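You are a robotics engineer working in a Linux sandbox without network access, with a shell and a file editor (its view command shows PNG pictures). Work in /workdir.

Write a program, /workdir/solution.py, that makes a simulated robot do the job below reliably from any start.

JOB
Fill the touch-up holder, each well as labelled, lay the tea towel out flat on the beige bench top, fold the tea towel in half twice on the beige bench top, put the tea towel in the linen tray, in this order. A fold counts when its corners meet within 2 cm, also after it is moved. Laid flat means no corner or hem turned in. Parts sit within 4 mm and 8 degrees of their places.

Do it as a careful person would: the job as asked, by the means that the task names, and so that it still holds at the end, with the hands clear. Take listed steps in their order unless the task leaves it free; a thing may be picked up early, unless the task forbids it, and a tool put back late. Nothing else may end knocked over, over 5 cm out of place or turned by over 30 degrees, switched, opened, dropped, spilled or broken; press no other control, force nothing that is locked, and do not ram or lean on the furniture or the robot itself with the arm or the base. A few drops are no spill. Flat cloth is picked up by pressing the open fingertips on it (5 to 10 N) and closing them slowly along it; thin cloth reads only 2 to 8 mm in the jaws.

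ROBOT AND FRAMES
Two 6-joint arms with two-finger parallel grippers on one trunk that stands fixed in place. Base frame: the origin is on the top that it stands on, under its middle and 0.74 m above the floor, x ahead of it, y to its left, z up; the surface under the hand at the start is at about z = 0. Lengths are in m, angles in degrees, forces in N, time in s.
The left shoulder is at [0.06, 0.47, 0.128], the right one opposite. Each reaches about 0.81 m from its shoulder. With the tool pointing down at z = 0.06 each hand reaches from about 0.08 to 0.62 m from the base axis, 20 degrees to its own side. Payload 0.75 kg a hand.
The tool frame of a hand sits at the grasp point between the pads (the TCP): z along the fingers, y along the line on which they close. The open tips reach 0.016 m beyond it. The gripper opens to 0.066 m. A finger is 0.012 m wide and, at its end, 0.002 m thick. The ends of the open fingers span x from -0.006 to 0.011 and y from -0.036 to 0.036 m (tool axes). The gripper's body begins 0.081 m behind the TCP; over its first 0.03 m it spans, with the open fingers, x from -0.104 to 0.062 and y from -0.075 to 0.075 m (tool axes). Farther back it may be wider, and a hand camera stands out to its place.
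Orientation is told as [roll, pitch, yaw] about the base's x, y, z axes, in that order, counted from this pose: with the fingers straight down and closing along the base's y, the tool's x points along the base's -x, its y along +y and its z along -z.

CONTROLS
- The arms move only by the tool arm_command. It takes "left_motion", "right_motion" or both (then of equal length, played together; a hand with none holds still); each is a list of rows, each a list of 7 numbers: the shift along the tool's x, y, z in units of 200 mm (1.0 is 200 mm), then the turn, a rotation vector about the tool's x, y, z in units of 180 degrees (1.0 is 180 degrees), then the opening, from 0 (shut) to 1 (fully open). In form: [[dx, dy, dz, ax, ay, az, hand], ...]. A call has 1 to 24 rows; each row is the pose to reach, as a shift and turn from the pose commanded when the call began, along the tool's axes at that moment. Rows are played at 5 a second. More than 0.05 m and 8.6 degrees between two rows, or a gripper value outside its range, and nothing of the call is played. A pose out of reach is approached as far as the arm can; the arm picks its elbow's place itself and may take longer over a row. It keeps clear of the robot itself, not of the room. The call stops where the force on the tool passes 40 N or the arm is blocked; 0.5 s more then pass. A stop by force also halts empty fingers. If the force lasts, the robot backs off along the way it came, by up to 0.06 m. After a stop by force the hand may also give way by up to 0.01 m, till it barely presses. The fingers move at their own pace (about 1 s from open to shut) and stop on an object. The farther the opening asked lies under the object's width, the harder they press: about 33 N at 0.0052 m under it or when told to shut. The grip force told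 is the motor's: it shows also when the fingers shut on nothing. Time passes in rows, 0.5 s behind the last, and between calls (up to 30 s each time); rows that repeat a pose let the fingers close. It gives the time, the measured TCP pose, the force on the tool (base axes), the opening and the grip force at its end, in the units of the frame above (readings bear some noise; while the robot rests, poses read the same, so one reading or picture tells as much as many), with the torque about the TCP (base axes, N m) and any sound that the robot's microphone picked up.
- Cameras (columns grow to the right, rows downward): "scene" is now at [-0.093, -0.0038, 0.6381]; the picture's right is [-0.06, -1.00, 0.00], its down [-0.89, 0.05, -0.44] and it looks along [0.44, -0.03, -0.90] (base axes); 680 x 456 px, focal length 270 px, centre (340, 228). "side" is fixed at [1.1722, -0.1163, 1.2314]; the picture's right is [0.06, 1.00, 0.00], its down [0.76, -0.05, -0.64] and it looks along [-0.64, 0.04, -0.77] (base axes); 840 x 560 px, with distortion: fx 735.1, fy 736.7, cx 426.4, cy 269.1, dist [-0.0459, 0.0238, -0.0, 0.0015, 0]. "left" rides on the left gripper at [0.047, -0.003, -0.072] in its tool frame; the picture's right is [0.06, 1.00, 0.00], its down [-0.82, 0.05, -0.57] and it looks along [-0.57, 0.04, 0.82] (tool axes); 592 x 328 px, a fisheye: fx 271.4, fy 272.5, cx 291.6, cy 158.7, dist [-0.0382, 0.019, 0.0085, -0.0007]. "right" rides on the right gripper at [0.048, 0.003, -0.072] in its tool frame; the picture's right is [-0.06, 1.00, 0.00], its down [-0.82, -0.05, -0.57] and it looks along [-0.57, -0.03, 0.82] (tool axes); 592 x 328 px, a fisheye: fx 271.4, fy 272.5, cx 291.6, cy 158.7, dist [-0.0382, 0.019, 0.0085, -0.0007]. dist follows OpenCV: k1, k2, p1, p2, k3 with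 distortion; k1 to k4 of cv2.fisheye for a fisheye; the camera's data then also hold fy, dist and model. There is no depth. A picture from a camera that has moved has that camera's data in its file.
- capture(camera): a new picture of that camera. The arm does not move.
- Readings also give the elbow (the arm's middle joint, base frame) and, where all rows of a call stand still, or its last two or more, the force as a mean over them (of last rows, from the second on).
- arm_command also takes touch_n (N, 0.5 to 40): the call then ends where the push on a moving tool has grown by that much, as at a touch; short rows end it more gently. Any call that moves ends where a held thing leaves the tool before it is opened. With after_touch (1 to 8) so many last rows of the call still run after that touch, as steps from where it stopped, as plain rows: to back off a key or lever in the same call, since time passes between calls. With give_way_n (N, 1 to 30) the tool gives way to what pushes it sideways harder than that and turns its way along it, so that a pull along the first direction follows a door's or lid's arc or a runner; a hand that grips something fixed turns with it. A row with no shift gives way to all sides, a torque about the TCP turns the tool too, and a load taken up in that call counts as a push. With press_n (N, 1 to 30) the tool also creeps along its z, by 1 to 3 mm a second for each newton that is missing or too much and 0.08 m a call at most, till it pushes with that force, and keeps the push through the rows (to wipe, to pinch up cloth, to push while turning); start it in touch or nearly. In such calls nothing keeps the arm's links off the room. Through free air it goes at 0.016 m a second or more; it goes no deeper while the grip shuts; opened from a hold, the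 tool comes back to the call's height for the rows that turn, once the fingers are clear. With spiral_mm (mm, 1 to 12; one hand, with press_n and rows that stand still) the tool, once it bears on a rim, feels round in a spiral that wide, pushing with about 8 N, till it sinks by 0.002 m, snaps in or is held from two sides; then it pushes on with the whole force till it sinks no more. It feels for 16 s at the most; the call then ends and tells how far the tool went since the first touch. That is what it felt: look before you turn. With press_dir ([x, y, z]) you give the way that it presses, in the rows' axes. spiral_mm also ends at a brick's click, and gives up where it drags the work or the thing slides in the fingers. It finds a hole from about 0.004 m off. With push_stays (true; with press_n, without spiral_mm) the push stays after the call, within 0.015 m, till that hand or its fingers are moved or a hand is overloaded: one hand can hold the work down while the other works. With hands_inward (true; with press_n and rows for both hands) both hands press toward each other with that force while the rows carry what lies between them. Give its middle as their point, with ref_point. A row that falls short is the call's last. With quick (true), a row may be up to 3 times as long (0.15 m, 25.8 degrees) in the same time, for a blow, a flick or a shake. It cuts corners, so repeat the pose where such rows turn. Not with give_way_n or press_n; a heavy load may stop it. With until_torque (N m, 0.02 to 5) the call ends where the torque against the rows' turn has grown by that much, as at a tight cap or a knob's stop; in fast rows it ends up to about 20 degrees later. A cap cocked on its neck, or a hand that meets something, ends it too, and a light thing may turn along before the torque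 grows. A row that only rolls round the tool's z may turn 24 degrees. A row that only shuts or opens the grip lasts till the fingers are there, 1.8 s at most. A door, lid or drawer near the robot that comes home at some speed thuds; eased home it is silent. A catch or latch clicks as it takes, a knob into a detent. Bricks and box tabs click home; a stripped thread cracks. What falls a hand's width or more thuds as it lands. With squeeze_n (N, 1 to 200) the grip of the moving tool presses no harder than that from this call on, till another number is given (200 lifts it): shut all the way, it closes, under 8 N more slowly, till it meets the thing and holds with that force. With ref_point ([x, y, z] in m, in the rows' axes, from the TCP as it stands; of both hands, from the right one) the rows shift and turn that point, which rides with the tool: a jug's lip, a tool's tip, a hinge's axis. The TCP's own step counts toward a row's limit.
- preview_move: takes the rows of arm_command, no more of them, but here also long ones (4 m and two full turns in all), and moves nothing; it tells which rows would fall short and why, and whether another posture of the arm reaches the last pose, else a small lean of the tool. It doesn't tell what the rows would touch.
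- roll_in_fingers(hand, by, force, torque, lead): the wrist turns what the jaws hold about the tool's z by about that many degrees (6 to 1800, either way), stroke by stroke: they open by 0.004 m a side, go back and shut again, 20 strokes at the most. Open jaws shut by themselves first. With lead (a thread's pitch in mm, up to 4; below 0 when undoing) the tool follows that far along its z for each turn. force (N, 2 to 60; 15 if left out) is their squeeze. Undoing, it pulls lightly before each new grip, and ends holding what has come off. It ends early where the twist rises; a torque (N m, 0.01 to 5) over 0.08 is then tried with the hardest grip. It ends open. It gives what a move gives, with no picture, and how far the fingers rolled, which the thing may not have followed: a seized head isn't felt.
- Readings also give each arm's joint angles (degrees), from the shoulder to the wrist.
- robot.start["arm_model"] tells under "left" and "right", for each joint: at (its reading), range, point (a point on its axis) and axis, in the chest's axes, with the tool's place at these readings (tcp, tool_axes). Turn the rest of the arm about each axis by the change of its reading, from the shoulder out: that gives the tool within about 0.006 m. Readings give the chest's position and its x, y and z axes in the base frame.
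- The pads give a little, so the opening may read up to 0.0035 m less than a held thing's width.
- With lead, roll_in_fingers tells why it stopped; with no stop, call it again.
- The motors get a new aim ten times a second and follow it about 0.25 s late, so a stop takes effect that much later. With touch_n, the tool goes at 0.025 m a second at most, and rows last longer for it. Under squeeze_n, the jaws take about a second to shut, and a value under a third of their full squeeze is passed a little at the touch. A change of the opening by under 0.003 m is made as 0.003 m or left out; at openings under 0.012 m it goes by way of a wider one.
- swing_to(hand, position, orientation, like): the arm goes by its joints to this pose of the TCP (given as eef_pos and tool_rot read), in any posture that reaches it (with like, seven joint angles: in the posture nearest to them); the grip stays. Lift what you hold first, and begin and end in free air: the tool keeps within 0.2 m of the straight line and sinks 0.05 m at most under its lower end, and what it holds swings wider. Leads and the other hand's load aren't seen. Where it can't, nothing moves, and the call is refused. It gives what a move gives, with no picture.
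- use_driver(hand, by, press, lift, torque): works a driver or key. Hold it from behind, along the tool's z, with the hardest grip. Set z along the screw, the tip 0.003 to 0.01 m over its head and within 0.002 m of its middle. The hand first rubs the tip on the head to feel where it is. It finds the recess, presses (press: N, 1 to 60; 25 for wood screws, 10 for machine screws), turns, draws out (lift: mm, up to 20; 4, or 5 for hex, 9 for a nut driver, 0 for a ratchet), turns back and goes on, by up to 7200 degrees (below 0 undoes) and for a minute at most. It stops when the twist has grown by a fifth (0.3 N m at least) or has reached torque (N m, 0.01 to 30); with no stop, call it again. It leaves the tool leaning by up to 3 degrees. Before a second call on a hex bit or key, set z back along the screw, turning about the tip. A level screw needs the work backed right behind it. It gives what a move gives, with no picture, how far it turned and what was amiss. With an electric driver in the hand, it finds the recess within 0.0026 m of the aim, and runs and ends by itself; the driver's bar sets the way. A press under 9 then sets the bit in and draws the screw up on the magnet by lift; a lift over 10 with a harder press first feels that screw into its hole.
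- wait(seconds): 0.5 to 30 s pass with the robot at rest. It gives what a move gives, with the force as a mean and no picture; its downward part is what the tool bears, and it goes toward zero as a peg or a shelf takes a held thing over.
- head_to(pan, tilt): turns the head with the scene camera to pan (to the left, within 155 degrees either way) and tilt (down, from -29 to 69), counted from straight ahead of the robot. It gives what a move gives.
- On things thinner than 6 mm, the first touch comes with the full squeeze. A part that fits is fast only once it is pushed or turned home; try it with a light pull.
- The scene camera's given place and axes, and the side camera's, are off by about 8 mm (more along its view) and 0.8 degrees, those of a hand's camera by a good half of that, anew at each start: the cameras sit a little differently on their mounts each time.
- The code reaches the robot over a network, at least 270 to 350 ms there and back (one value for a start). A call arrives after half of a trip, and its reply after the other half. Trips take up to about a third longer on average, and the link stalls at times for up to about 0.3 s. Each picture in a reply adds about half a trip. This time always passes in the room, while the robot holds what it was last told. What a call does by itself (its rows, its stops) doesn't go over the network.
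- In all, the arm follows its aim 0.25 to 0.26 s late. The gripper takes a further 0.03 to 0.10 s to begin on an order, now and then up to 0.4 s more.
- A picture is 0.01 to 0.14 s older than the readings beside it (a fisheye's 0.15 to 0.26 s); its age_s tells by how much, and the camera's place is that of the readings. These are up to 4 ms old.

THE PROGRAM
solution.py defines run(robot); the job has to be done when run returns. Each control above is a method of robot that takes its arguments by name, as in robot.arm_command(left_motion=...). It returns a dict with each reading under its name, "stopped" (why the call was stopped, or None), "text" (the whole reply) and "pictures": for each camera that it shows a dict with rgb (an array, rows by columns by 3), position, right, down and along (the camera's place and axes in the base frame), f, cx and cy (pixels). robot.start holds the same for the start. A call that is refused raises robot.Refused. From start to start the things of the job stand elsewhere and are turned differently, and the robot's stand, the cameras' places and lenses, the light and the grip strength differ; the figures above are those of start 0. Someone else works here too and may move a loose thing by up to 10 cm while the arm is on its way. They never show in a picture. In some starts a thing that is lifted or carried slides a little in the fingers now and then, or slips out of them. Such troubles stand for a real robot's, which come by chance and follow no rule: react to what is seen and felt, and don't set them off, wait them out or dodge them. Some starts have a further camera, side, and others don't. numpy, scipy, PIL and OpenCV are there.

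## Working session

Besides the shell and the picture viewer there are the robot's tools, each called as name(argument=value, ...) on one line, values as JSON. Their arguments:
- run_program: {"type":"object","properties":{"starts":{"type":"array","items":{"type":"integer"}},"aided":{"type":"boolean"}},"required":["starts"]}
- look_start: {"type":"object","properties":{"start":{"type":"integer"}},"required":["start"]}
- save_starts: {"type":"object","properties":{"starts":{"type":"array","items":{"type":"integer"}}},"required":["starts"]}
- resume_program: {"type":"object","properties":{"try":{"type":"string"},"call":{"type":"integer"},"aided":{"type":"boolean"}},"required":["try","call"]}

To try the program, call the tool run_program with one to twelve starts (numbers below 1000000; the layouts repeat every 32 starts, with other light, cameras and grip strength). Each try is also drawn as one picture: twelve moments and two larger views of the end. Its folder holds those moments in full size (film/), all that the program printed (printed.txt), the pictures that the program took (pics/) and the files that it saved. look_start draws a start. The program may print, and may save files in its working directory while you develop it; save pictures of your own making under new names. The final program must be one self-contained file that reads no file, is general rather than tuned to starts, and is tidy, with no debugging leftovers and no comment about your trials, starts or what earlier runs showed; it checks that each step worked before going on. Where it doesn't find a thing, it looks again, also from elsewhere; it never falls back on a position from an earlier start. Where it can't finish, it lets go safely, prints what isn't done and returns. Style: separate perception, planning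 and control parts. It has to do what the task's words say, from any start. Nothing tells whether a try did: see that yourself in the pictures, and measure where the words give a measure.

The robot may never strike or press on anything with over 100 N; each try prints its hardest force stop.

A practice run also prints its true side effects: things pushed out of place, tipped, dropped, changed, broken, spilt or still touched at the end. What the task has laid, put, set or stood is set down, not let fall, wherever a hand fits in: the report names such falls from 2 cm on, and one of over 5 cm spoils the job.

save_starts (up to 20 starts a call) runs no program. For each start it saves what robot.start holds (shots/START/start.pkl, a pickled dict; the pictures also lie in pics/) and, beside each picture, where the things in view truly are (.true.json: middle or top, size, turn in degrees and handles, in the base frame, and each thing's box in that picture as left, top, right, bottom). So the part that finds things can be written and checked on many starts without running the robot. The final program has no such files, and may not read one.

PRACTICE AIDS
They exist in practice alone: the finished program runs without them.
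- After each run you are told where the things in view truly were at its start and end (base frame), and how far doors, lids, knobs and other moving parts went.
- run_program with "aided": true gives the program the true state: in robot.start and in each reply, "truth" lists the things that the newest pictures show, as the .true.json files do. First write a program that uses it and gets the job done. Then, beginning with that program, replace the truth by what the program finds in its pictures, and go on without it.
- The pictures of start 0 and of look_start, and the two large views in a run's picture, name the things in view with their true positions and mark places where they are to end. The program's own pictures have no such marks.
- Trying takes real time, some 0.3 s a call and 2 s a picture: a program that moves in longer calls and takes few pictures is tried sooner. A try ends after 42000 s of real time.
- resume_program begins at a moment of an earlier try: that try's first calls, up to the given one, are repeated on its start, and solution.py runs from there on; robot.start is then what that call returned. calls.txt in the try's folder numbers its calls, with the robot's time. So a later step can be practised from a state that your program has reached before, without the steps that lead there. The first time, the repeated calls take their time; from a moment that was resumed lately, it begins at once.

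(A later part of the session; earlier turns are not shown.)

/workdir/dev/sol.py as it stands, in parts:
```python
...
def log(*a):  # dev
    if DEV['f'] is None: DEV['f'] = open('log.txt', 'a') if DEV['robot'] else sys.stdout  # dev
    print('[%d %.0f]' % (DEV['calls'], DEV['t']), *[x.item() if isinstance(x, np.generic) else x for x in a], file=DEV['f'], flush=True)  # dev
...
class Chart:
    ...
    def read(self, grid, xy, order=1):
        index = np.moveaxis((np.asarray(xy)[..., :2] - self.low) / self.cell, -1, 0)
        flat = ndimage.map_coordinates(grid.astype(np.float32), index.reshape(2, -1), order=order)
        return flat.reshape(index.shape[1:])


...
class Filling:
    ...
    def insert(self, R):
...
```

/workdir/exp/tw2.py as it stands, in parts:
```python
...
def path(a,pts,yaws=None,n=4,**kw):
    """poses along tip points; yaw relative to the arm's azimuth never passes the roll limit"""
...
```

```bash
cd /workdir; cat src/22_see_containers.py; sed -n 1,40p src/21_see_holder.py
```

```text
# ======================================================================================
# Perception: the containers; a container's pose is that of the middle of its bottom
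# ======================================================================================

BAND = 1
Fit = namedtuple("Fit", "pose share support")


def profile(kind):
    """Radius and height of the circles between a container's sections; section BAND is its white band."""
    radius, height = kind.radius, kind.height
    cap = 0.58 * radius if kind.bottle else radius - 0.0002
    return [(radius - 0.0005, 0.0), (radius, height - 0.048), (radius, height - 0.025),
            (radius - 0.0003, height - 0.024), (cap, height - 0.016), (cap, height - 0.0017)]


def container_parts(kind, pose):
    rings = [placed(pose, ring(radius, z, 24)) for radius, z in profile(kind)]
    return [np.vstack(pair) for pair in zip(rings, rings[1:])]


def middle_of(kind, pose):
    return placed(pose, 0.5 * kind.height * UP)


def stands(pose):
    return pose.R[2, 2] > 0.9


def lying_pose(kind, middle, toward):
    """A container on its side, its cap pointing along the heading toward."""
    R = about_z(toward) @ about_y(np.pi / 2)
    return Pose(middle - 0.5 * kind.height * R[:, 2], R)


def is_white(kind):
    return min(kind.colour) > 160


def coloured_like(view, kind):
    """An image of how well each pixel fits the container's colour; the towel's blue is more cyan."""
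    blue, violet = blue_tint(view.colour)
    return likeness(view.colour, kind.colour, kind.hue_tolerance, *kind.light) * ((blue < 0.06) | (violet > 0.51))


def section_map(view, kind, pose):
    """For each pixel, which of the container's sections would show there; -1 beside it."""
    parts = container_parts(kind, pose)
    eye = relative(pose, view.pose).p[2]
    heights = np.array([z for _, z in profile(kind)])
    sections = np.full(view.blocked.shape, -1)
    for i in np.argsort(-np.maximum(heights[:-1] - eye, eye - heights[1:])):
        sections[view.outline_of(parts[i]) > 0] = i
    return sections


def edge_pixels(view, points, onward):
    """Pixel positions of edge points, and the normals to the left of the edges' way."""
    uv = view.project(points)
    return uv, left_of(unit(view.project(onward) - uv))


def container_edges(view, kind, pose, with_band=False):
    """Points, in its own frame, round the container's coloured area, and for each a point further on."""
    eye = relative(pose, view.pose).p
    circles = profile(kind)
    points, onward = [], []
    for radius, z in circles[:3] + circles[3:4] * kind.bottle + circles[-1:]:
        points.append(ring(radius, z, 40))
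        onward.append(points[-1] @ about_z(0.02))
    for (r0, z0), (r1, z1) in zip(circles, circles[1:]):
        if abs(r0 - r1) < 0.001 < z1 - z0 and length(eye[:2]) > 1.2 * r0:
            for side in (-1, 1):
                out = direction(heading(eye) + side * np.arccos(r0 / length(eye[:2])))
                z = np.arange(z0 + 0.002, z1 - 0.001, 0.003)
                points.append(at(np.tile(min(r0, r1) * out, (len(z), 1)), z))
                onward.append(points[-1] + 0.0005 * UP)
    points, onward = np.vstack(points), np.vstack(onward)
    uv, normals = edge_pixels(view, placed(pose, points), placed(pose, onward))
    sections = section_map(view, kind, pose)
    band = (sections == BAND) & (not is_white(kind))

    def drop_in(area):
        area = area.astype(np.float32)
        return view.sample(area, uv - 1.5 * normals) - view.sample(area, uv + 1.5 * normals)

    drop = drop_in((sections >= 0) & ~band)
    if with_band:
        drop = np.where((points[:, 2] >= circles[BAND][1]) & (np.abs(drop) <= 0.7), drop_in(band), drop)
    keep = np.abs(drop) > 0.7
    return points[keep], (points + np.sign(drop)[:, None] * (onward - points))[keep]


def outline_scores(view, fit, kind, pose, turns, shifts, pivot):
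    """How well the colour image fit bears out the container at each turn about a pivot and each shift."""
    points, onward = container_edges(view, kind, pose)
    if len(points) < 12:
        return np.zeros((len(turns), len(shifts)))
    reach = max(1.6, 0.002 * view.focal[0] / length(middle_of(kind, pose) - view.pose.p))
    smooth = cv2.GaussianBlur(fit, (0, 0), 0.3 * reach)
    scores = []
    for vector in turns:
        turned = pivoted(pose, pivot, np.append(np.zeros(3), vector))
        _, normals = edge_pixels(view, placed(turned, points), placed(turned, onward))
        uv = view.project(placed(turned, points) + shifts[:, None])
        inside, outside = uv - reach * normals, uv + reach * normals
        seen = view.sees(inside)
        contrast = view.sample(smooth, inside) * (1.25 - view.sample(smooth, outside)) / 1.25
        scores.append((contrast * seen).sum(axis=1) / (0.7 * seen.sum(axis=1) + 0.3 * len(points)))
    return np.array(scores)


def search_near(view, fit, kind, pose, reach, step):
    """The best place for the container within reach along the bench, and its score."""
    shifts = at(Chart.around((0, 0), reach, step).places.reshape(-1, 2), 0.0)
    scores = outline_scores(view, fit, kind, pose, np.zeros((1, 3)), shifts, pose.p)[0]
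    return Pose(pose.p + shifts[scores.argmax()], pose.R), scores.max()


def fit_container(view, kind, pose, axes, pivot, spread):
    """The pose that lines the container's outline up with the picture, the share of it that fits and its extent.

    spread says how far the pose may be off: three shifts along the given axes, three turns about them.
    """
    points, onward = container_edges(view, kind, pose, with_band=True)
    if len(points) < 12:
        return Fit(pose, 0.0, 0)

    def moved(x):
        return pivoted(pose, pivot, np.append(axes @ x[:3], axes @ x[3:]))

    def edges(x):
        return edge_pixels(view, placed(moved(x), points), placed(moved(x), onward))

    x, fits = fit_edges(view, np.sqrt(view.colour), edges, spread, (2.5, 1.5, 1.0, 1.0), 0.25)
    DEV['edges'] = (edges(x)[0], fits)  # dev
    uv = edges(x)[0]
    spacing = 0.003 * view.focal[0] / length(middle_of(kind, pose) - view.pose.p)
    crowding = np.maximum(1 - length(uv[fits, None] - uv[fits]) / spacing, 0).sum(axis=1)
    return Fit(moved(x), fits.sum() / max(view.sees(uv).sum(), 0.4 * len(points)), (1 / crowding).sum())


def colour_seeds(view, fit, kind, free):
    """Pixels in the middle of the best patches of the container's colour over free parts of the bench."""
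    rows, cols = np.mgrid[:fit.shape[0]:2, :fit.shape[1]:2]
    uv = np.stack([cols, rows], -1)
    spots = view.on_level(uv, 0.6 * kind.height)
    if not free(spots).any():
        return []
    size = kind.radius * view.focal[0] / np.median(length(spots - view.pose.p)[free(spots)], axis=None)
    fit = fit * (view.blocked == 0)
    patch = (cv2.GaussianBlur(fit, (0, 0), 0.6 * size) - cv2.GaussianBlur(fit, (0, 0), 2.0 * size))[rows, cols]
    patch *= free(spots)
    peaks = (patch == ndimage.maximum_filter(patch, int(size) + 1)) & (patch > 0.1)
    return uv[peaks][np.argsort(-patch[peaks])[:6]]


def container_candidates(view, kind, free, level, fallen):
    """Scores and poses for the container at each patch of its colour: standing, and lying if it may have fallen."""
    fit = coloured_like(view, kind)
    for seed in colour_seeds(view, fit, kind, free):
        guesses = [(flat_pose(view.on_level(seed, level + z), z=level), 0.018)
                   for z in np.arange(kind.height - 0.008, 0.0, -0.03)]
        if fallen:
            guesses += [(lying_pose(kind, view.on_level(seed, level + kind.radius), toward), 0.5 * kind.height)
                        for toward in np.radians(np.arange(0, 360, 12))]
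        rough = [search_near(view, fit, kind, guess, reach, 0.003) for guess, reach in guesses]
        for pose, _ in sorted(rough, key=lambda found: -found[1])[:4]:
            pose, score = search_near(view, fit, kind, pose, 0.004, 0.001)
            if free(middle_of(kind, pose)):
                yield score * (1.0 if stands(pose) else 0.85), kind, pose


def best_candidates(candidates):
    """The pose and the score of each kind; no two are given the same place."""
    found = {}
    for score, kind, pose in sorted(candidates, key=lambda candidate: -candidate[0]):
        taken = any(length((middle_of(kind, pose) - middle_of(other, there))[:2]) < 0.8 * (kind.radius + other.radius)
                    for other, (there, _) in found.items())
        if score > 0.3 and kind not in found and not taken:
            found[kind] = (pose, score)
    return found


def refine_resting(view, kind, pose):
    """A finer fit of a container that stands or lies at about this pose."""
    spin = 1e-6 if stands(pose) else 0.1
    fit = fit_container(view, kind, pose, np.eye(3), middle_of(kind, pose), [0.003, 0.003, 0.001, 0.003, 0.003, spin])
    R = about_z(turn_between(pose.R, fit.pose.R)[2]) @ pose.R
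    return fit._replace(pose=Pose(at(fit.pose.p, pose.p[2]), R))


def find_held(view, kind, tool, held):
    """The container's pose in the tool frame, starting from where it last was; None if it does not show.

    It is expected to have stayed or to have slid downward; a turn in the fingers needs clear evidence.
    """
    def fitted(pose):
        return fit_container(view, kind, pose, tool.R, tool.p, [0.002, 0.001, 0.003, 0.008, 0.015, 1e-6])

    def worth(fit):
        moved = relative(expected, fit.pose)
        return fit.support * fit.share ** 0.5 / (1 + 3 * np.arccos(min(moved.R[2, 2], 1.0)) + 15 * length(moved.p))

    dump('held', dict(view=view_state(view), kind=kind.name, tool=tuple(tool), held=tuple(held), gap=DEV['rig'].left.gap, truth=DEV['truth'].get(kind.name))) if DEV['robot'] else 0  # dev
    expected = compose(tool, held)
    nudges = box((0.0, -0.0015, 0.0015), (0.0, -0.0015, 0.0015), (0.0,)) @ tool.R.T
    fits = [fitted(Pose(expected.p + nudge, expected.R)) for nudge in nudges]
    aside = tool.R[:, 1] * (relative(tool, max(fits, key=worth).pose).p[1] - held.p[1])
    fits += [fitted(Pose(expected.p + aside - slide * UP, expected.R)) for slide in np.arange(-0.009, 0.028, 0.003)]
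    turns = np.radians(np.arange(-30, 31, 4))[:, None] * tool.R[:, 1]
    shifts = aside + box(np.arange(-0.008, 0.0081, 0.001), [0.0], np.arange(-0.012, 0.0301, 0.002)) @ tool.R.T
    scores = outline_scores(view, coloured_like(view, kind), kind, expected, turns, shifts, tool.p)
    fits += [fitted(pivoted(expected, tool.p, np.append(shifts[row.argmax()], vector)))
             for row, vector in zip(scores, turns)]
    best = max(fits, key=worth)
    log('  held', kind.name, '%.2f %.0f' % best[1:], (relative(tool, best.pose).p * 1000).round(1), 'moved', (relative(expected, best.pose).p * 1000).round(1), np.degrees(turn_between(held.R, relative(tool, best.pose).R)).round(1))  # dev
    return relative(tool, best.pose) if best.share > 0.5 else None


def seat_in(holder, kind):
    return compose(holder, flat_pose(WELLS[kind], z=WELL_FLOOR))


def holder_in_overview(view, seated=()):
    """The holder's pose in a picture of the head camera, or None; seated are the kinds that stand in it."""
    holder, score = search_holder(view, (0.3, 0.15), 0.35, np.radians(np.arange(0, 360, 4)), 0.006)
    log('holder search', holder.p, np.degrees(heading(holder.R[:, 0])), score)  # dev
    view = copy.copy(view)
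    view.blocked = view.blocked.copy()
    block(view, [part for kind in seated for part in container_parts(kind, seat_in(holder, kind))], margin=1)
    camera = camera_against_holder(view, holder, [0.008] * 3 + [0.01, 0.01, 0.05], (3, 2, 1.5, 1), share=0.6)
    return None if camera is None else holder_seen_from(view, camera)


# ======================================================================================
# Perception: the holder
# ======================================================================================

Kind = namedtuple("Kind", "name radius height bottle colour hue_tolerance light")

# In the order of the holder's wells, row by row; each well's label has its container's colour.
KINDS = [
    Kind("cleaner bottle", 0.0200, 0.105, True, (70, 138, 76), 0.075, (0.35, 1.4)),
    Kind("swab tube", 0.0135, 0.085, False, (70, 98, 142), 0.085, (0.40, 1.4)),
    Kind("cavity paint pot", 0.0180, 0.060, False, (220, 210, 180), 0.024, (0.50, 1.3)),
    Kind("primer pot", 0.0160, 0.060, False, (138, 134, 121), 0.028, (0.45, 1.2)),
    Kind("thinner bottle", 0.0145, 0.080, True, (112, 72, 46), 0.050, (0.35, 1.3)),
    Kind("polish jar", 0.0190, 0.055, False, (212, 170, 54), 0.070, (0.35, 1.3)),
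    Kind("grease pot", 0.0125, 0.055, False, (172, 62, 50), 0.075, (0.35, 1.3)),
    Kind("brush tube", 0.0115, 0.085, False, (208, 114, 48), 0.065, (0.45, 1.3)),
    Kind("sanding paste pot", 0.0170, 0.056, False, (122, 70, 140), 0.090, (0.35, 1.3)),
]
HOLDER_HALF = np.array([0.094, 0.090])
HOLDER_TOP = 0.032
WELL_FLOOR = 0.006
WELL_PLAY = 0.0007
LABEL_HALF = np.array([0.00575, 0.0253])
WELLS = {kind: np.array([-0.005 + 0.061 * (i // 3 - 1), 0.060 * (i % 3 - 1)]) for i, kind in enumerate(KINDS)}
LABELS = {kind: well + [0.029, 0.0] for kind, well in WELLS.items()}


def holder_parts(holder):
    return [placed(holder, box(HOLDER_HALF[0] * np.array([-1, 1]), HOLDER_HALF[1] * np.array([-1, 1]),
                               (0.0, HOLDER_TOP)))]


def holder_look(xy):
    """The colours of the holder's top and of the bench round it, at places in the holder's frame."""
    look = np.where((np.abs(xy) < HOLDER_HALF).all(-1)[..., None], 62.0, BENCH_COLOUR)
    for kind in KINDS:
        look[length(xy - WELLS[kind]) < kind.radius] = 18.0
        look[(np.abs(xy - LABELS[kind]) < LABEL_HALF).all(-1)] = 0.75 * np.array(kind.colour) + 30
```

```bash
cd /workdir; cut -c1-300 runs/082_start41/log.txt | sed -n 105,135p; cut -c1-200 runs/082_start41/log.txt | tail -12; sed -n 112,124p runs/082_start41/calls.txt | cut -c1-300; cat runs/082_start41/printed.txt | tail -20 | cut -c1-300; ls runs/082_start41/pics | tr '\n' ' '
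```

```text
[100 162]    stopped: stopped in row 1 (left hand): the force on the tool changed by as much as was asked; the commanded pose now lies on the row's line, as far along as the tool got
[100 162]   down [  1.   -0.4 -25. ] [-0.8  0.7  0.5]
[103 166]   seated 0.84 0.65
[106 170]   near cavity paint pot [0.4305 0.1133 0.    ] 0.84 0.94 True stands
[106 170] TAKE cavity paint pot [0.4326 0.1112 0.047 ] clearance 0.041 [  0.   0. -44.]
[109 173]   over [ 0.0569 -0.0345  0.    ] 0.76 0.90
[111 177]   at grasp [-0.1399 -0.0938  2.1458]
[114 180]   held cavity paint pot 0.96 28 [ 3.1  0.2 45.9] moved [-0.1  0.4  1.3] [-0.2 -0.   0. ]
[116 183]   held cavity paint pot 0.97 33 [ 0.2 -0.7 69.2] moved [  1.3  -2.8 -23.2] [ 0.9 -5.8 -0. ]
[116 183]   holder fit [ 0.1  0.4 -0.4] [0.   0.13 0.13] fits 110 of 129 hold 38.0
[117 186]    stopped: stopped in row 5 (left hand): the held thing left the tool; the commanded pose is now the measured one
[118 186] TROUBLE the cavity paint pot is not in the fingers {'name': 'cavity paint pot', 'centre': [0.417, 0.321, 0.049], 'size': [0.036, 0.036, 0.06], 'yaw': -134.0, 'tilt': 80, 'foot_top_z': [0.023, 0.075]}
[123 192] holder search [0.48  0.264 0.   ] 4.0 0.4038507342338562
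[123 192]   holder fit [ 0.5 -6.1 -0.6] [-0.04  0.18  3.72] fits 204 of 268 hold 88.6
[123 192] survey brush tube [0.2615 0.205  0.    ] 0.77 stands
[123 192] survey thinner bottle [0.2273 0.4145 0.    ] 0.69 stands
[123 192] survey cavity paint pot [0.3999 0.3396 0.05  ] 0.59 -36.000000000000014
[123 192] survey primer pot [ 0.3013 -0.0165  0.    ] 0.59 stands
[123 192] survey cleaner bottle [0.0918 0.0714 0.    ] 0.57 stands
[123 192] survey swab tube [0.0761 0.3382 0.    ] 0.55 stands
[126 203]   near primer pot [ 0.3016 -0.0126  0.    ] 0.81 0.82 True stands
[126 203] TAKE primer pot [ 0.3004 -0.0154  0.047 ] clearance 0.124 [  -0.   -0. -113.]
[130 210]   over [ 0.1592 -0.2713  0.    ] 0.68 0.74
[133 214]   at grasp [ 0.3285 -0.0299  1.7305]
[136 217]   held primer pot 0.77 35 [ 3.4 -0.1 48.1] moved [0.  0.3 0.6] [-0.1  0.1 -0. ]
[138 221]   held primer pot 0.89 38 [ 3.9 -0.  48.2] moved [ 0.3  0.4 -0.1] [-0.1  0.8 -0. ]
[138 221]   holder fit [-0.4 -0.7  0.3] [-0.02 -0.04 -0.24] fits 126 of 150 hold 53.4
[140 224]   held primer pot 0.89 38 [ 3.7 -0.2 48.3] moved [-0.2 -0.  -0.1] [ 0.1 -0.1  0. ]
[140 224]   holder fit [-0.  -0.1 -0.2] [-0.04 -0.03  0.03] fits 115 of 128 hold 49.1
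[140 224]   line [-1.2  2.   0.6]
[141 227]   line [-0.7  0.9  4.4]
[239 387]   holder fit [-2.9  0.3 -3.9] [ 0.    0.04 -1.57] fits 13 of 140 hold 2.6
[239 387] survey cavity paint pot [0.3997 0.3352 0.05  ] 0.60 -23.999999999999996
[241 392]   near cavity paint pot [0.4029 0.3429 0.05  ] 0.77 0.74 True -45.98925307820008
[241 392] TROUBLE there is no room to take the cavity paint pot {'name': 'cavity paint pot', 'centre': [0.417, 0.321, 0.049], 'size': [0.036, 0.036, 0.06], 'yaw': -134.0, 'tilt': 80, 'foot_top_z': [0.
[243 396] holder search [0.072 0.438 0.   ] 0.0 0.3895837962627411
[243 396]   holder fit [-3.   0.3 -3.8] [ 0.01  0.04 -1.5 ] fits 14 of 140 hold 1.6
[243 396] survey cavity paint pot [0.3997 0.3352 0.05  ] 0.60 -23.999999999999996
[245 400]   near cavity paint pot [0.4032 0.3428 0.05  ] 0.78 0.76 True -46.08979099896254
[245 400] TROUBLE there is no room to take the cavity paint pot {'name': 'cavity paint pot', 'centre': [0.417, 0.321, 0.049], 'size': [0.036, 0.036, 0.06], 'yaw': -134.0, 'tilt': 80, 'foot_top_z': [0.
[247 404] holder search [0.072 0.438 0.   ] 0.0 0.3906520903110504
[247 404]   holder fit [-3.2 -0.9 -2.9] [ 0.06  0.05 -1.68] fits 12 of 140 hold 1.6
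[247 404] survey cavity paint pot [0.3997 0.3352 0.05  ] 0.60 -23.999999999999996
112 178.4 s arm_command
113 179.8 s arm_command
114 180.1 s capture
115 183.0 s arm_command
116 183.4 s capture
117 185.7 s arm_command
118 186.0 s capture
119 187.3 s arm_command
120 189.3 s arm_command
121 191.4 s arm_command
122 192.5 s swing_to
123 192.8 s capture
124 199.4 s arm_command
Stopped, as a container was not found or could not be set in its well. Not done: setting the cavity paint pot in its well, laying the towel flat and folding it, folding the towel again, putting the towel in the tray.
000_left.json 000_left.png 000_right.json 000_right.png 000_scene.json 000_scene.png 000_side.json 000_side.png 006_scene.json 006_scene.png 008_left.json 008_left.png 011_left.json 011_left.png 013_left.json 013_left.png 016_left.json 016_left.png 018_left.json 018_left.png 021_left.json 021_left.png 023_left.json 023_left.png 026_left.json 026_left.png 030_right.json 030_right.png 032_right.json 032_right.png 035_right.json 035_right.png 037_right.json 037_right.png 040_right.json 040_right.png 042_right.json 042_right.png 045_right.json 045_right.png 047_right.json 047_right.png 051_scene.json 051_scene.png 053_scene.json 053_scene.png 056_left.json 056_left.png 059_left.json 059_left.png 066_left.json 066_left.png 068_left.json 068_left.png 071_left.json 071_left.png 079_left.json 079_left.png 083_left.json 083_left.png 086_left.json 086_left.png 092_left.json 092_left.png 095_left.json 095_left.png 097_left.json 097_left.png 103_left.json 103_left.png 107_left.json 107_left.png 110_left.json 110_left.png 116_left.json 116_left.png 118_left.json 118_left.png 121_left.json 121_left.png 127_left.json 127_left.png 130_left.json 130_left.png 133_left.json 133_left.png 139_left.json 139_left.png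 141_left.json 141_left.png 144_left.json 144_left.png 149_scene.json 149_scene.png 152_left.json 152_left.png 157_left.json 157_left.png 164_left.json 164_left.png 166_left.json 166_left.png 168_left.json 168_left.png 175_left.json 175_left.png 177_left.json 177_left.png 181_left.json 181_left.png 186_left.json 186_left.png 188_left.json 188_left.png 191_left.json 191_left.png 196_left.json 196_left.png 200_left.json 200_left.png 203_left.json 203_left.png 208_left.json 208_left.png 211_left.json 211_left.png 213_left.json 213_left.png 218_left.json 218_left.png 222_left.json 222_left.png 225_left.json 225_left.png 230_left.json 230_left.png 233_left.json 233_left.png 235_left.json 235_left.png 240_left.json 240_left.png 244_left.json 244_left.png 247_left.json 247_left.png 253_left.json 253_left.png 255_left.json 255_left.png 258_left.json 258_left.png 263_left.json 263_left.png 266_left.json 266_left.png 268_scene.json 268_scene.png 270_left.json 270_left.png 272_scene.json 272_scene.png 274_left.json 274_left.png 276_scene.json 276_scene.png 278_left.json 278_left.png 280_scene.json 280_scene.png 282_left.json 282_left.png 284_scene.json 284_scene.png 
```

```bash
cd /workdir; python3 - <<'E'
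import glob,re
tot=0
for f in sorted(glob.glob('runs/*/log.txt')):
    L=open(f).read().split('\n')
    n=sum('] TAKE' in l for l in L)
    if n>=5: tot+=1
    for i,l in enumerate(L):
        m=re.search(r'held .* moved \[([^\]]*)\] \[([^\]]*)\]',l)
        if m:
            v=[float(x) for x in m.group(1).split()]; a=[float(x) for x in m.group(2).split()]
            if abs(v[2])>4 or max(map(abs,a))>5: print(f[5:-8],l[:150])
        if 'left the tool' in l or ('TROUBLE' in l and 'towel' not in l): print(f[5:-8],'   >>',l[:170])
print(tot)
E
```

```text
005_start14    >> left cmd [0.409 0.38  0.085] err [ -4.2  -0.7 -12.2] [0.0, 0.3, -19.8] F [-0.8, -0.7, -0.5] gap 0.0068 0.0 stop stopped in row 3 (left hand): the held thing left the tool
005_start14    >> ['chest axes: [[1.0, 0.0, 0.0], [0.0, 1.0, 0.0], [0.0, 0.0, 1.0]]', 'head pan, tilt: [-2.5, 64.1]', 'stopped in row 3 (left hand): the held thing left the tool; the comma
013_start12    >> [156 248] TROUBLE the sanding paste pot does not go into its well
014_start0    >> [130 192] TROUBLE the cavity paint pot is not in the fingers
014_start12    >> [95 151] TROUBLE the sanding paste pot is not where it was
015_start0    >> [150 244] TROUBLE the sanding paste pot does not go into its well
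015_start3    >> [95 186] TROUBLE the polish jar does not go into its well
016_start3    >> [98 172] TROUBLE the sanding paste pot is not where it was {'name': 'sanding paste pot', 'centre': [0.275, 0.112, 0.028], 'size': [0.034, 0.034, 0.056], 'yaw': -161.0, 't
016_start3    >> [171 308] TROUBLE the fingers met something on the way to the thinner bottle {'name': 'thinner bottle', 'centre': [0.149, 0.367, 0.04], 'size': [0.029, 0.029, 0.08], 'yaw
020_start0    >> [7 440]    stopped: stopped in row 7 (right hand): the held thing left the tool; the commanded pose is now the measured one
023_start0    >> [45 510]    stopped: stopped in row 2 (left hand): the held thing left the tool; the commanded pose is now the measured one
025_start0    >> [9 605]    stopped: stopped in row 4 (left hand): the held thing left the tool; the commanded pose is now the measured one
027_start0    >> [23 687]    stopped: stopped in row 4 (right hand): the held thing left the tool; the commanded pose is now the measured one
028_start0    >> [79 809]    stopped: stopped in row 4 (left hand): the held thing left the tool; the commanded pose is now the measured one
028_start0    >> [95 840]    stopped: stopped in row 3 (right hand): the held thing left the tool; the commanded pose is now the measured one
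028_start0    >> [150 947]    stopped: stopped in row 4 (right hand): the held thing left the tool; the commanded pose is now the measured one
030_start0    >> [14 678]    stopped: stopped in row 10 (right hand): the held thing left the tool; the commanded pose is now the measured one
030_start0    >> [32 712]    stopped: stopped in row 11 (right hand): the held thing left the tool; the commanded pose is now the measured one
030_start0    >> [81 836]    stopped: stopped in row 12 (right hand): the held thing left the tool; the commanded pose is now the measured one
037_start0    >> [9 701]    stopped: stopped in row 3 (left hand): the held thing left the tool; the commanded pose is now the measured one
038_start0    >> [14 710]    stopped: stopped in row 9 (left hand): the held thing left the tool; the commanded pose is now the measured one
052_start0    >> [126 956]    stopped: stopped in row 3 (left hand): the held thing left the tool; the commanded pose is now the measured one
053_start0    >> [37 774]    stopped: stopped in row 11 (right hand): the held thing left the tool; the commanded pose is now the measured one
053_start0    >> [143 997]    stopped: stopped in row 11 (right hand): the held thing left the tool; the commanded pose is now the measured one
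057_start0    >> [29 740]    stopped: stopped in row 3 (right hand): the held thing left the tool; the commanded pose is now the measured one
057_start0    >> [39 756] TROUBLE the fold's line was not pinched
057_start0    >> [161 1022]    stopped: stopped in row 9 (right hand): the held thing left the tool; the commanded pose is now the measured one
057_start0    >> [173 1042] TROUBLE the fold's line was not pinched
057_start0    >> [303 1328] TROUBLE the fold's line was not pinched
058_start0    >> [121 953]    stopped: stopped in row 3 (right hand): the held thing left the tool; the commanded pose is now the measured one
058_start0    >> [231 1175]    stopped: stopped in row 2 (right hand): the held thing left the tool; the commanded pose is now the measured one
060_start0    >> [13 858]    stopped: stopped in row 10 (right hand): the held thing left the tool; the commanded pose is now the measured one
063_start0    >> [13 855]    stopped: stopped in row 10 (right hand): the held thing left the tool; the commanded pose is now the measured one
067_start0    >> [29 886]    stopped: stopped in row 9 (left hand): the held thing left the tool; the commanded pose is now the measured one
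067_start0    >> [30 887]    stopped: stopped in row 1 (left hand): the held thing left the tool; the commanded pose is now the measured one
068_start0    >> [24 875]    stopped: stopped in row 11 (left hand): the held thing left the tool; the commanded pose is now the measured one
071_start10    >> [114 185] TROUBLE the cavity paint pot is not where it was {'name': 'cavity paint pot', 'centre': [0.275, 0.372, 0.03], 'size': [0.036, 0.036, 0.06], 'yaw': 27.0, 'tilt':
071_start20    >> [154 240] TROUBLE the fingers met something on the way to the thinner bottle {'name': 'thinner bottle', 'centre': [0.325, 0.019, 0.04], 'size': [0.029, 0.029, 0.08], 'yaw
071_start20    >> [163 259] TROUBLE the fingers met something on the way to the thinner bottle {'name': 'thinner bottle', 'centre': [0.325, 0.019, 0.04], 'size': [0.029, 0.029, 0.08], 'yaw
071_start3    >> [50 82] TROUBLE the polish jar is not where it was {'name': 'polish jar', 'centre': [0.187, 0.101, 0.028], 'size': [0.038, 0.038, 0.055], 'yaw': 117.0, 'tilt': 0, 'foot_t
071_start6    >> [267 448]    stopped: stopped in row 7 (left hand): the held thing left the tool; the commanded pose is now the measured one
071_start6    >> [568 1032]    stopped: stopped in row 11 (left hand): the held thing left the tool; the commanded pose is now the measured one
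071_start6    >> [712 1297]    stopped: stopped in row 7 (left hand): the held thing left the tool; the commanded pose is now the measured one
071_start6    >> [758 1376] TROUBLE the right hand cannot get a view
071_start6    >> [760 1376] TROUBLE the right hand cannot get a view
071_start6    >> [879 1600]    stopped: stopped in row 3 (right hand): the held thing left the tool; the commanded pose is now the measured one
071_start6    >> [963 1758]    stopped: stopped in row 5 (left hand): the held thing left the tool; the commanded pose is now the measured one
071_start6    >> [980 1795]    stopped: stopped in row 7 (right hand): the held thing left the tool; the commanded pose is now the measured one
071_start6    >> [989 1811]    stopped: stopped in row 10 (right hand): the held thing left the tool; the commanded pose is now the measured one
071_start6    >> [1286 2353]    stopped: stopped in row 7 (left hand): the held thing left the tool; the commanded pose is now the measured one
071_start6    >> [1431 2649]    stopped: stopped in row 13 (left hand): the held thing left the tool; the commanded pose is now the measured one
071_start6    >> [1661 3102]    stopped: stopped in row 3 (right hand): the held thing left the tool; the commanded pose is now the measured one
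071_start6    >> [1683 3148]    stopped: stopped in row 7 (left hand): the held thing left the tool; the commanded pose is now the measured one
071_start6    >> [1737 3254] TROUBLE the left hand cannot get a view
071_start6    >> [1755 3289]    stopped: stopped in row 6 (right hand): the held thing left the tool; the commanded pose is now the measured one
071_start6    >> [2332 4441]    stopped: stopped in row 2 (right hand): the held thing left the tool; the commanded pose is now the measured one
071_start7    >> [93 152] TROUBLE the fingers met something on the way to the sanding paste pot {'name': 'sanding paste pot', 'centre': [0.325, 0.039, 0.028], 'size': [0.034, 0.034, 0.056
071_start9    >> [217 339] TROUBLE the fingers met something on the way to the cleaner bottle {'name': 'cleaner bottle', 'centre': [0.091, 0.073, 0.053], 'size': [0.04, 0.04, 0.105], 'yaw
073_start10    >> [420 714]    stopped: stopped in row 11 (left hand): the held thing left the tool; the commanded pose is now the measured one
073_start20    >> [676 1270]    stopped: stopped in row 3 (left hand): the held thing left the tool; the commanded pose is now the measured one
073_start3    >> [253 420]    stopped: stopped in row 3 (left hand): the held thing left the tool; the commanded pose is now the measured one
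073_start3    >> [429 745]    stopped: stopped in row 10 (right hand): the held thing left the tool; the commanded pose is now the measured one
073_start7 [94 151]   held sanding paste pot 0.70 39 [ 1.9  0.3 68.8] moved [ -0.2   0.8 -25.3] [-0.1 -1.5  0. ]
073_start7    >> [351 618] TROUBLE the right hand cannot get a view
073_start7    >> [582 1067]    stopped: stopped in row 3 (right hand): the held thing left the tool; the commanded pose is now the measured one
073_start7    >> [638 1179]    stopped: stopped in row 3 (right hand): the held thing left the tool; the commanded pose is now the measured one
073_start8    >> [115 190] TROUBLE the cavity paint pot is not where it was {'name': 'cavity paint pot', 'centre': [0.036, 0.116, 0.03], 'size': [0.036, 0.036, 0.06], 'yaw': 90.0, 'tilt':
073_start8    >> [251 420]    stopped: stopped in row 7 (right hand): the held thing left the tool; the commanded pose is now the measured one
073_start8    >> [267 453]    stopped: stopped in row 3 (left hand): the held thing left the tool; the commanded pose is now the measured one
073_start8    >> [473 874]    stopped: stopped in row 3 (left hand): the held thing left the tool; the commanded pose is now the measured one
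073_start8    >> [643 1212]    stopped: stopped in row 3 (right hand): the held thing left the tool; the commanded pose is now the measured one
073_start8    >> [664 1255]    stopped: stopped in row 7 (left hand): the held thing left the tool; the commanded pose is now the measured one
073_start9 [120 187]   held cavity paint pot 0.85 27 [-0.8 -1.4 64. ] moved [  2.1  -3.8 -19.3] [ 0.5 -8.7 -0. ]
073_start9    >> [278 460]    stopped: stopped in row 3 (left hand): the held thing left the tool; the commanded pose is now the measured one
078_start0    >> [42 68] TROUBLE the right hand cannot get a view
078_start10    >> [48 82]    stopped: stopped in row 10 (right hand): the held thing left the tool; the commanded pose is now the measured one
080_start3    >> [77 797]    stopped: stopped in row 10 (right hand): the held thing left the tool; the commanded pose is now the measured one
081_start3    >> [113 834]    stopped: stopped in row 11 (right hand): the held thing left the tool; the commanded pose is now the measured one
082_start32    >> [404 703]    stopped: stopped in row 7 (right hand): the held thing left the tool; the commanded pose is now the measured one
082_start32    >> [490 851]    stopped: stopped in row 9 (left hand): the held thing left the tool; the commanded pose is now the measured one
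082_start33    >> [344 607]    stopped: stopped in row 9 (left hand): the held thing left the tool; the commanded pose is now the measured one
082_start33    >> [504 949]    stopped: stopped in row 11 (right hand): the held thing left the tool; the commanded pose is now the measured one
082_start34    >> [48 80] TROUBLE the polish jar is not where it was {'name': 'polish jar', 'centre': [0.063, 0.218, 0.028], 'size': [0.038, 0.038, 0.055], 'yaw': -131.0, 'tilt': 0, 'foot_
082_start34    >> [581 992] TROUBLE the fold's line was not pinched through all layers
082_start37    >> [71 121] TROUBLE the polish jar is not where it was {'name': 'polish jar', 'centre': [0.466, 0.44, 0.028], 'size': [0.038, 0.038, 0.055], 'yaw': 28.0, 'tilt': 0, 'foot_to
082_start37    >> [148 247]    stopped: stopped in row 8 (left hand): the held thing left the tool; the commanded pose is now the measured one
082_start37    >> [148 247] TROUBLE the arm was stopped on its way {'name': 'cavity paint pot', 'centre': [0.361, 0.333, 0.03], 'size': [0.036, 0.036, 0.06], 'yaw': -125.0, 'tilt': 0, 'foo
082_start37    >> [552 978] TROUBLE the fold's line was not pinched through all layers
082_start37    >> [610 1086] TROUBLE the fold's line was not pinched through all layers
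082_start37    >> [694 1229] TROUBLE the fold's line was not pinched through all layers
082_start37    >> [743 1326] TROUBLE the fold's line was not pinched through all layers
082_start37    >> [788 1412]    stopped: stopped in row 10 (right hand): the held thing left the tool; the commanded pose is now the measured one
082_start37    >> [828 1486]    stopped: stopped in row 8 (right hand): the held thing left the tool; the commanded pose is now the measured one
082_start38    >> [232 365]    stopped: stopped in row 8 (right hand): the held thing left the tool; the commanded pose is now the measured one
082_start41 [116 183]   held cavity paint pot 0.97 33 [ 0.2 -0.7 69.2] moved [  1.3  -2.8 -23.2] [ 0.9 -5.8 -0. ]
082_start41    >> [117 186]    stopped: stopped in row 5 (left hand): the held thing left the tool; the commanded pose is now the measured one
082_start41    >> [118 186] TROUBLE the cavity paint pot is not in the fingers {'name': 'cavity paint pot', 'centre': [0.417, 0.321, 0.049], 'size': [0.036, 0.036, 0.06], 'yaw': -134.0, 't
082_start41    >> [229 367] TROUBLE there is no room to take the cavity paint pot {'name': 'cavity paint pot', 'centre': [0.417, 0.321, 0.049], 'size': [0.036, 0.036, 0.06], 'yaw': -134.0,
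082_start41    >> [233 375] TROUBLE there is no room to take the cavity paint pot {'name': 'cavity paint pot', 'centre': [0.417, 0.321, 0.049], 'size': [0.036, 0.036, 0.06], 'yaw': -134.0,
082_start41    >> [237 384] TROUBLE there is no room to take the cavity paint pot {'name': 'cavity paint pot', 'centre': [0.417, 0.321, 0.049], 'size': [0.036, 0.036, 0.06], 'yaw': -134.0,
082_start41    >> [241 392] TROUBLE there is no room to take the cavity paint pot {'name': 'cavity paint pot', 'centre': [0.417, 0.321, 0.049], 'size': [0.036, 0.036, 0.06], 'yaw': -134.0,
082_start41    >> [245 400] TROUBLE there is no room to take the cavity paint pot {'name': 'cavity paint pot', 'centre': [0.417, 0.321, 0.049], 'size': [0.036, 0.036, 0.06], 'yaw': -134.0,
082_start43    >> [424 692]    stopped: stopped in row 9 (right hand): the held thing left the tool; the commanded pose is now the measured one
082_start43    >> [465 772]    stopped: stopped in row 11 (right hand): the held thing left the tool; the commanded pose is now the measured one
082_start43    >> [557 976]    stopped: stopped in row 11 (right hand): the held thing left the tool; the commanded pose is now the measured one
082_start54 [156 241]   held thinner bottle 0.86 40 [ 2.6 -0.1 59.5] moved [  0.3  -0.2 -12.3] [ 0.1 -0.   0. ]
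082_start54    >> [344 571]    stopped: stopped in row 3 (right hand): the held thing left the tool; the commanded pose is now the measured one
082_start54    >> [625 1089]    stopped: stopped in row 10 (right hand): the held thing left the tool; the commanded pose is now the measured one
082_start54    >> [631 1105] TROUBLE the fold's line was not pinched through all layers
082_start54    >> [673 1188] TROUBLE the fold's line was not pinched through all layers
082_start54    >> [748 1311] TROUBLE the fold's line was not pinched through all layers
082_start54    >> [807 1417] TROUBLE the fold's line was not pinched through all layers
28
```

```bash
cd /workdir; cat dev/util.py; python3 - <<'E'
import sys; sys.path.insert(0,'dev')
import cv2, numpy as np
r='runs/082_start41/pics/'
ims=[cv2.imread(r+n+'.png') for n in ('139_left','141_left','144_left','270_left')]
m=np.vstack([np.hstack(ims[:2]),np.hstack(ims[2:])])
cv2.imwrite('tmp/a.png',m)
E
```

```text
import sys; sys.path.insert(0,'/workdir/dev')
from sol import *
import json,glob
NAMES=['cleaner bottle', 'swab tube', 'cavity paint pot', 'primer pot', 'thinner bottle', 'polish jar', 'grease pot', 'brush tube', 'sanding paste pot']
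def start(s):
    st=pickle.load(open(f'/workdir/shots/{s}/start.pkl','rb')); th={}
    for f in glob.glob(f'/workdir/shots/{s}/pics/*.true.json'):
        for t in json.load(open(f))['things']: th[t['name']]=t
    return st,th
def rpy(v): return Rotation.from_euler('xyz',v,degrees=True).as_matrix()@FINGERS_DOWN
def montage(ims,cols,path='/workdir/tmp/a.png',scale=1,bgr=False):
    ims=[np.ascontiguousarray(i if i.ndim==3 else np.dstack([i]*3)) for i in ims]
    H=max(i.shape[0] for i in ims); W=max(i.shape[1] for i in ims)
    ims=[np.pad(i,((0,H-i.shape[0]),(0,W-i.shape[1]),(0,0))) for i in ims]
    while len(ims)%cols: ims.append(ims[0]*0)
    M=np.vstack([np.hstack(ims[i:i+cols]) for i in range(0,len(ims),cols)])
    if scale!=1: M=cv2.resize(M,None,fx=scale,fy=scale,interpolation=cv2.INTER_AREA if scale<1 else cv2.INTER_CUBIC)
    cv2.imwrite(path,M if bgr else M[...,::-1])
def mkview(d):
    v=View.__new__(View)
    for k,x in d.items(): setattr(v,k,Pose(*x) if isinstance(x,tuple) else x)
    b=bench_colour_in(v); balance(v,BENCH_COLOUR if b is None else b); return v
KN={k.name:k for k in KINDS}
def picfile(run,call):
    """file of the picture taken by a call (as numbered in calls.txt)"""
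    import glob,os
    caps=[int(l.split()[0]) for l in open(f'/workdir/runs/{run}/calls.txt') if l.split()[-1]=='capture']
    fs=sorted((f for f in glob.glob(f'/workdir/runs/{run}/pics/*.png') if not os.path.basename(f).startswith('000')),key=lambda f:int(os.path.basename(f).split('_')[0]))
    return fs[caps.index(call)] if len(fs)==len(caps) else fs[caps.index(call)-len(caps)]
```

View /workdir/tmp/a.png

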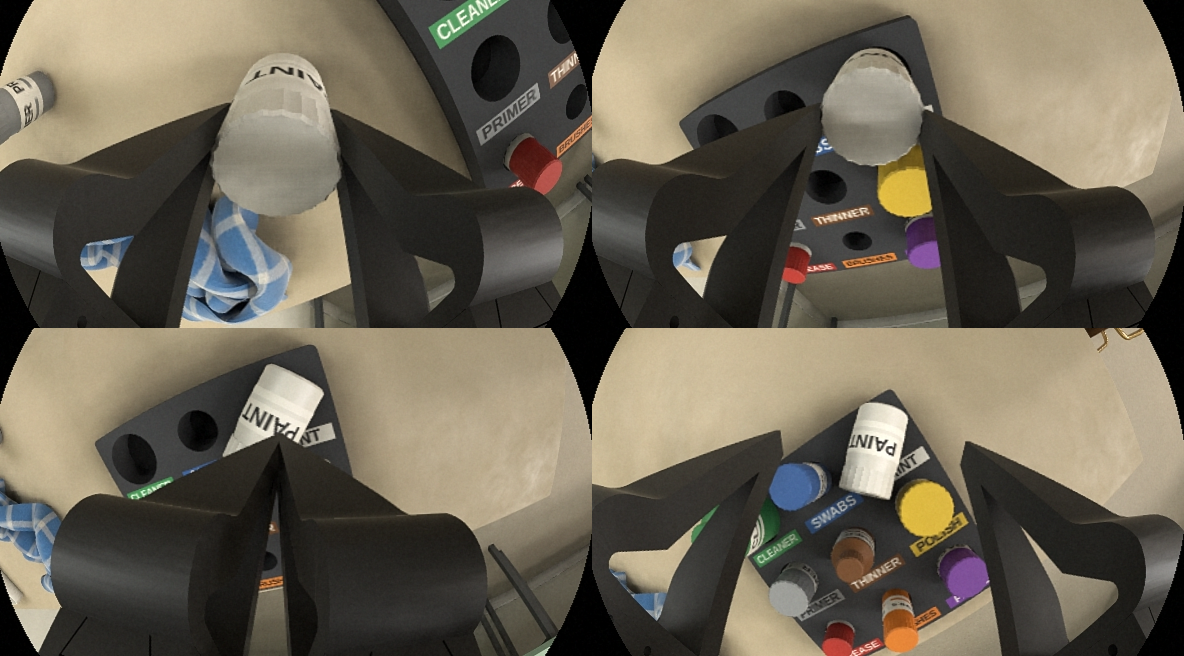

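```bash
cd /workdir; grep -A14 '^\[94 151\]   held' runs/073_start7/log.txt | cut -c1-200; grep -B3 -A12 '^\[120 187\]   held' runs/073_start9/log.txt | cut -c1-200;  grep -B6 -A25 '^\[148 247\]    stopped' runs/082_start37/log.txt | cut -c1-260; grep -B3 -A8 '^\[156 241\]   held' runs/082_start54/log.txt | cut -c1-200
```

```text
[94 151]   held sanding paste pot 0.70 39 [ 1.9  0.3 68.8] moved [ -0.2   0.8 -25.3] [-0.1 -1.5  0. ]
[96 155]   held sanding paste pot 0.88 42 [ 2.4  0.2 68.4] moved [-0.3  0.4  0.4] [ 0.   0.3 -0. ]
[96 155]   holder fit [ 0.3  0.8 -0.1] [-0.05  0.04 -0.06] fits 138 of 151 hold 66.9
[98 158]   held sanding paste pot 0.89 42 [ 3.5  0.4 67.7] moved [-0.4  1.   0.7] [-0.   0.6 -0. ]
[98 158]   holder fit [ 0.1 -0.5 -0. ] [-0.   -0.01  0.02] fits 129 of 141 hold 58.1
[98 158]   line [-4.2  4.1  0.8]
[99 161]   line [-0.1 -2.1  5.3]
[100 163]   line [2.5 0.1 8.5]
[101 166]   line [0.6 1.1 5.5]
[102 168]    stopped: stopped in row 1 (left hand): the force on the tool changed by as much as was asked; the commanded pose now lies on the row's line, as far along as the tool got
[102 168]   down [  0.    0.3 -25. ] [-1.4  0.7 -0.1]
[105 172]   seated 0.89 0.79
[108 177]   near cavity paint pot [0.0831 0.1544 0.    ] 0.94 0.76 True stands
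[108 177] TAKE cavity paint pot [0.0833 0.1514 0.047 ] clearance 0.024 [  0.   0. -86.]
[111 182]   over [0.0093 0.0683 0.    ] 0.92 0.88
[113 177]   over [-0.4253  0.3958  0.    ] 0.78 0.91
[115 181]   at grasp [ 0.5306 -0.246   0.1241]
[118 184]   held cavity paint pot 0.98 27 [ 3.4 -0.  44.7] moved [-0.2  0.1  1.5] [-0.  -0.2 -0. ]
[120 187]   held cavity paint pot 0.85 27 [-0.8 -1.4 64. ] moved [  2.1  -3.8 -19.3] [ 0.5 -8.7 -0. ]
[120 187]   holder fit [-0.5 -0.1 -0.3] [-0.01  0.06  0.04] fits 109 of 131 hold 50.0
[122 190]   held cavity paint pot 0.95 29 [-0.8 -1.7 64.4] moved [-0.2 -0.2 -0.4] [0.6 0.5 0. ]
[122 190]   holder fit [ 0.4  0.  -0.2] [-0.    0.03  0.08] fits 96 of 117 hold 42.2
[122 190]   line [ 0.2 -0.7 10.7]
[123 193]    stopped: stopped in row 1 (left hand): the force on the tool changed by as much as was asked; the commanded pose now lies on the row's line, as far along as the tool got
[123 193]   down [ -2.4  -0.1 -23.1] [-2.9  0.9 -2. ]
[126 197]   seated 0.92 0.81
[129 201]   near primer pot [ 0.3024 -0.013   0.    ] 0.74 0.83 True stands
[129 201] TAKE primer pot [ 0.3004 -0.0151  0.047 ] clearance 0.124 [  -0.   -0. -133.]
[133 208]   over [-0.4334  0.0427  0.    ] 0.77 0.74
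[136 213]   at grasp [-0.5703 -0.3184  4.4058]
[139 216]   held primer pot 0.75 36 [ 3.1  0.  50.5] moved [-0.5 -0.5  0.8] [-0.2 -0.1 -0. ]
[139 232]   near cavity paint pot [0.1869 0.3918 0.    ] 0.83 0.68 True stands
[139 232]   near thinner bottle [0.2923 0.4408 0.    ] 0.46 0.66 True stands
[139 232] TAKE cavity paint pot [0.1894 0.3903 0.047 ] clearance 0.016 [  0.   0. -32.]
[142 236]   over [-0.5631 -0.5315  0.    ] 0.75 0.83
[144 240]   at grasp [-0.3971 -0.3733 -1.6897]
[147 242]   held cavity paint pot 0.84 25 [ 2.8  0.  43.7] moved [-0.1  0.1  1.1] [ 0.1 -0.1 -0. ]
[148 247]    stopped: stopped in row 8 (left hand): the held thing left the tool; the commanded pose is now the measured one
[148 247] TROUBLE the arm was stopped on its way {'name': 'cavity paint pot', 'centre': [0.361, 0.333, 0.03], 'size': [0.036, 0.036, 0.06], 'yaw': -125.0, 'tilt': 0, 'foot_top_z': [0.0, 0.06]}
[153 253] holder search [0.474 0.264 0.   ] -4.0000000000000195 0.45205259323120117
[153 253]   holder fit [ 1.5 -2.4 -4. ] [-0.11 -0.12 -2.89] fits 195 of 226 hold 85.4
[153 253] survey brush tube [ 0.171 -0.012  0.   ] 0.82 stands
[153 253] survey swab tube [0.3685 0.1299 0.    ] 0.74 stands
[153 253] survey cavity paint pot [0.3644 0.3362 0.    ] 0.72 stands
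[153 253] survey cleaner bottle [0.2625 0.2411 0.    ] 0.67 stands
[153 253] survey thinner bottle [0.2884 0.4471 0.    ] 0.42 stands
[155 258]   near cavity paint pot [0.3614 0.3325 0.    ] 0.82 0.83 True stands
[155 258] TAKE cavity paint pot [0.3644 0.3323 0.047 ] clearance 0.016 [ 0.  0. -5.]
[158 264]   over [ 0.0438 -0.8392  0.    ] 0.75 0.88
[160 268]   at grasp [ 0.2729 -0.7379  0.0406]
[163 271]   held cavity paint pot 0.83 25 [ 3.1 -0.4 45.2] moved [-0.3 -0.4  0.9] [ 0.3  0.3 -0. ]
[165 274]   held cavity paint pot 0.92 25 [ 4.  -0.1 44.1] moved [-0.9  0.4  1.1] [-0.3 -0.2  0. ]
[165 274]   holder fit [0.6 0.3 0.2] [-0.01  0.08  0.05] fits 100 of 107 hold 41.3
[167 276]   held cavity paint pot 1.00 28 [ 4.1 -0.1 44.2] moved [-0.1 -0.  -0.1] [-0.2 -0.2  0. ]
[167 276]   holder fit [-0.1  0.3  0.3] [0.   0.01 0.01] fits 85 of 108 hold 35.4
[167 276]   line [ 0.3  0.1 11.7]
[168 280]    stopped: stopped in row 1 (left hand): the force on the tool changed by as much as was asked; the commanded pose now lies on the row's line, as far along as the tool got
[168 280]   down [ -0.4  -0.9 -24.1] [ 0.4 -0.8  4.3]
[171 284]   seated 0.71 0.65
[174 288]   near thinner bottle [0.2915 0.4406 0.    ] 0.69 0.85 True stands
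[174 288] TAKE thinner bottle [0.2945 0.4402 0.047 ] clearance 0.055 [ 0.  0. -7.]
[177 292]   over [-0.0923 -0.2174  0.    ] 0.68 0.84
[179 296]   at grasp [-0.956  -0.7069  0.1633]
[148 230] TAKE thinner bottle [0.2799 0.4399 0.047 ] clearance 0.035 [ 0.  0. -8.]
[151 234]   over [-0.2156 -0.2317  0.    ] 0.69 0.88
[153 238]   at grasp [0.292  0.4663 1.2295]
[156 241]   held thinner bottle 0.86 40 [ 2.6 -0.1 59.5] moved [  0.3  -0.2 -12.3] [ 0.1 -0.   0. ]
[158 245]   held thinner bottle 0.90 44 [ 3.1 -0.  59.6] moved [-0.5  0.1 -0.1] [-0.   0.5  0. ]
[158 245]   holder fit [0.  0.1 0.5] [-0.04 -0.    0.13] fits 112 of 133 hold 53.5
[160 248]   held thinner bottle 0.87 42 [ 3.1  0.  59.3] moved [0.  0.  0.2] [-0.1 -0.2  0. ]
[160 248]   holder fit [ 0.1  0.  -0.2] [ 0.01  0.   -0.06] fits 108 of 127 hold 47.4
[160 248]   line [-0.4  1.5 10.4]
[161 251]   line [0.9 0.9 6.7]
[162 253]   line [-0.3 -1.5  6.5]
[163 255]   line [-0.4 -0.3  6.9]
```

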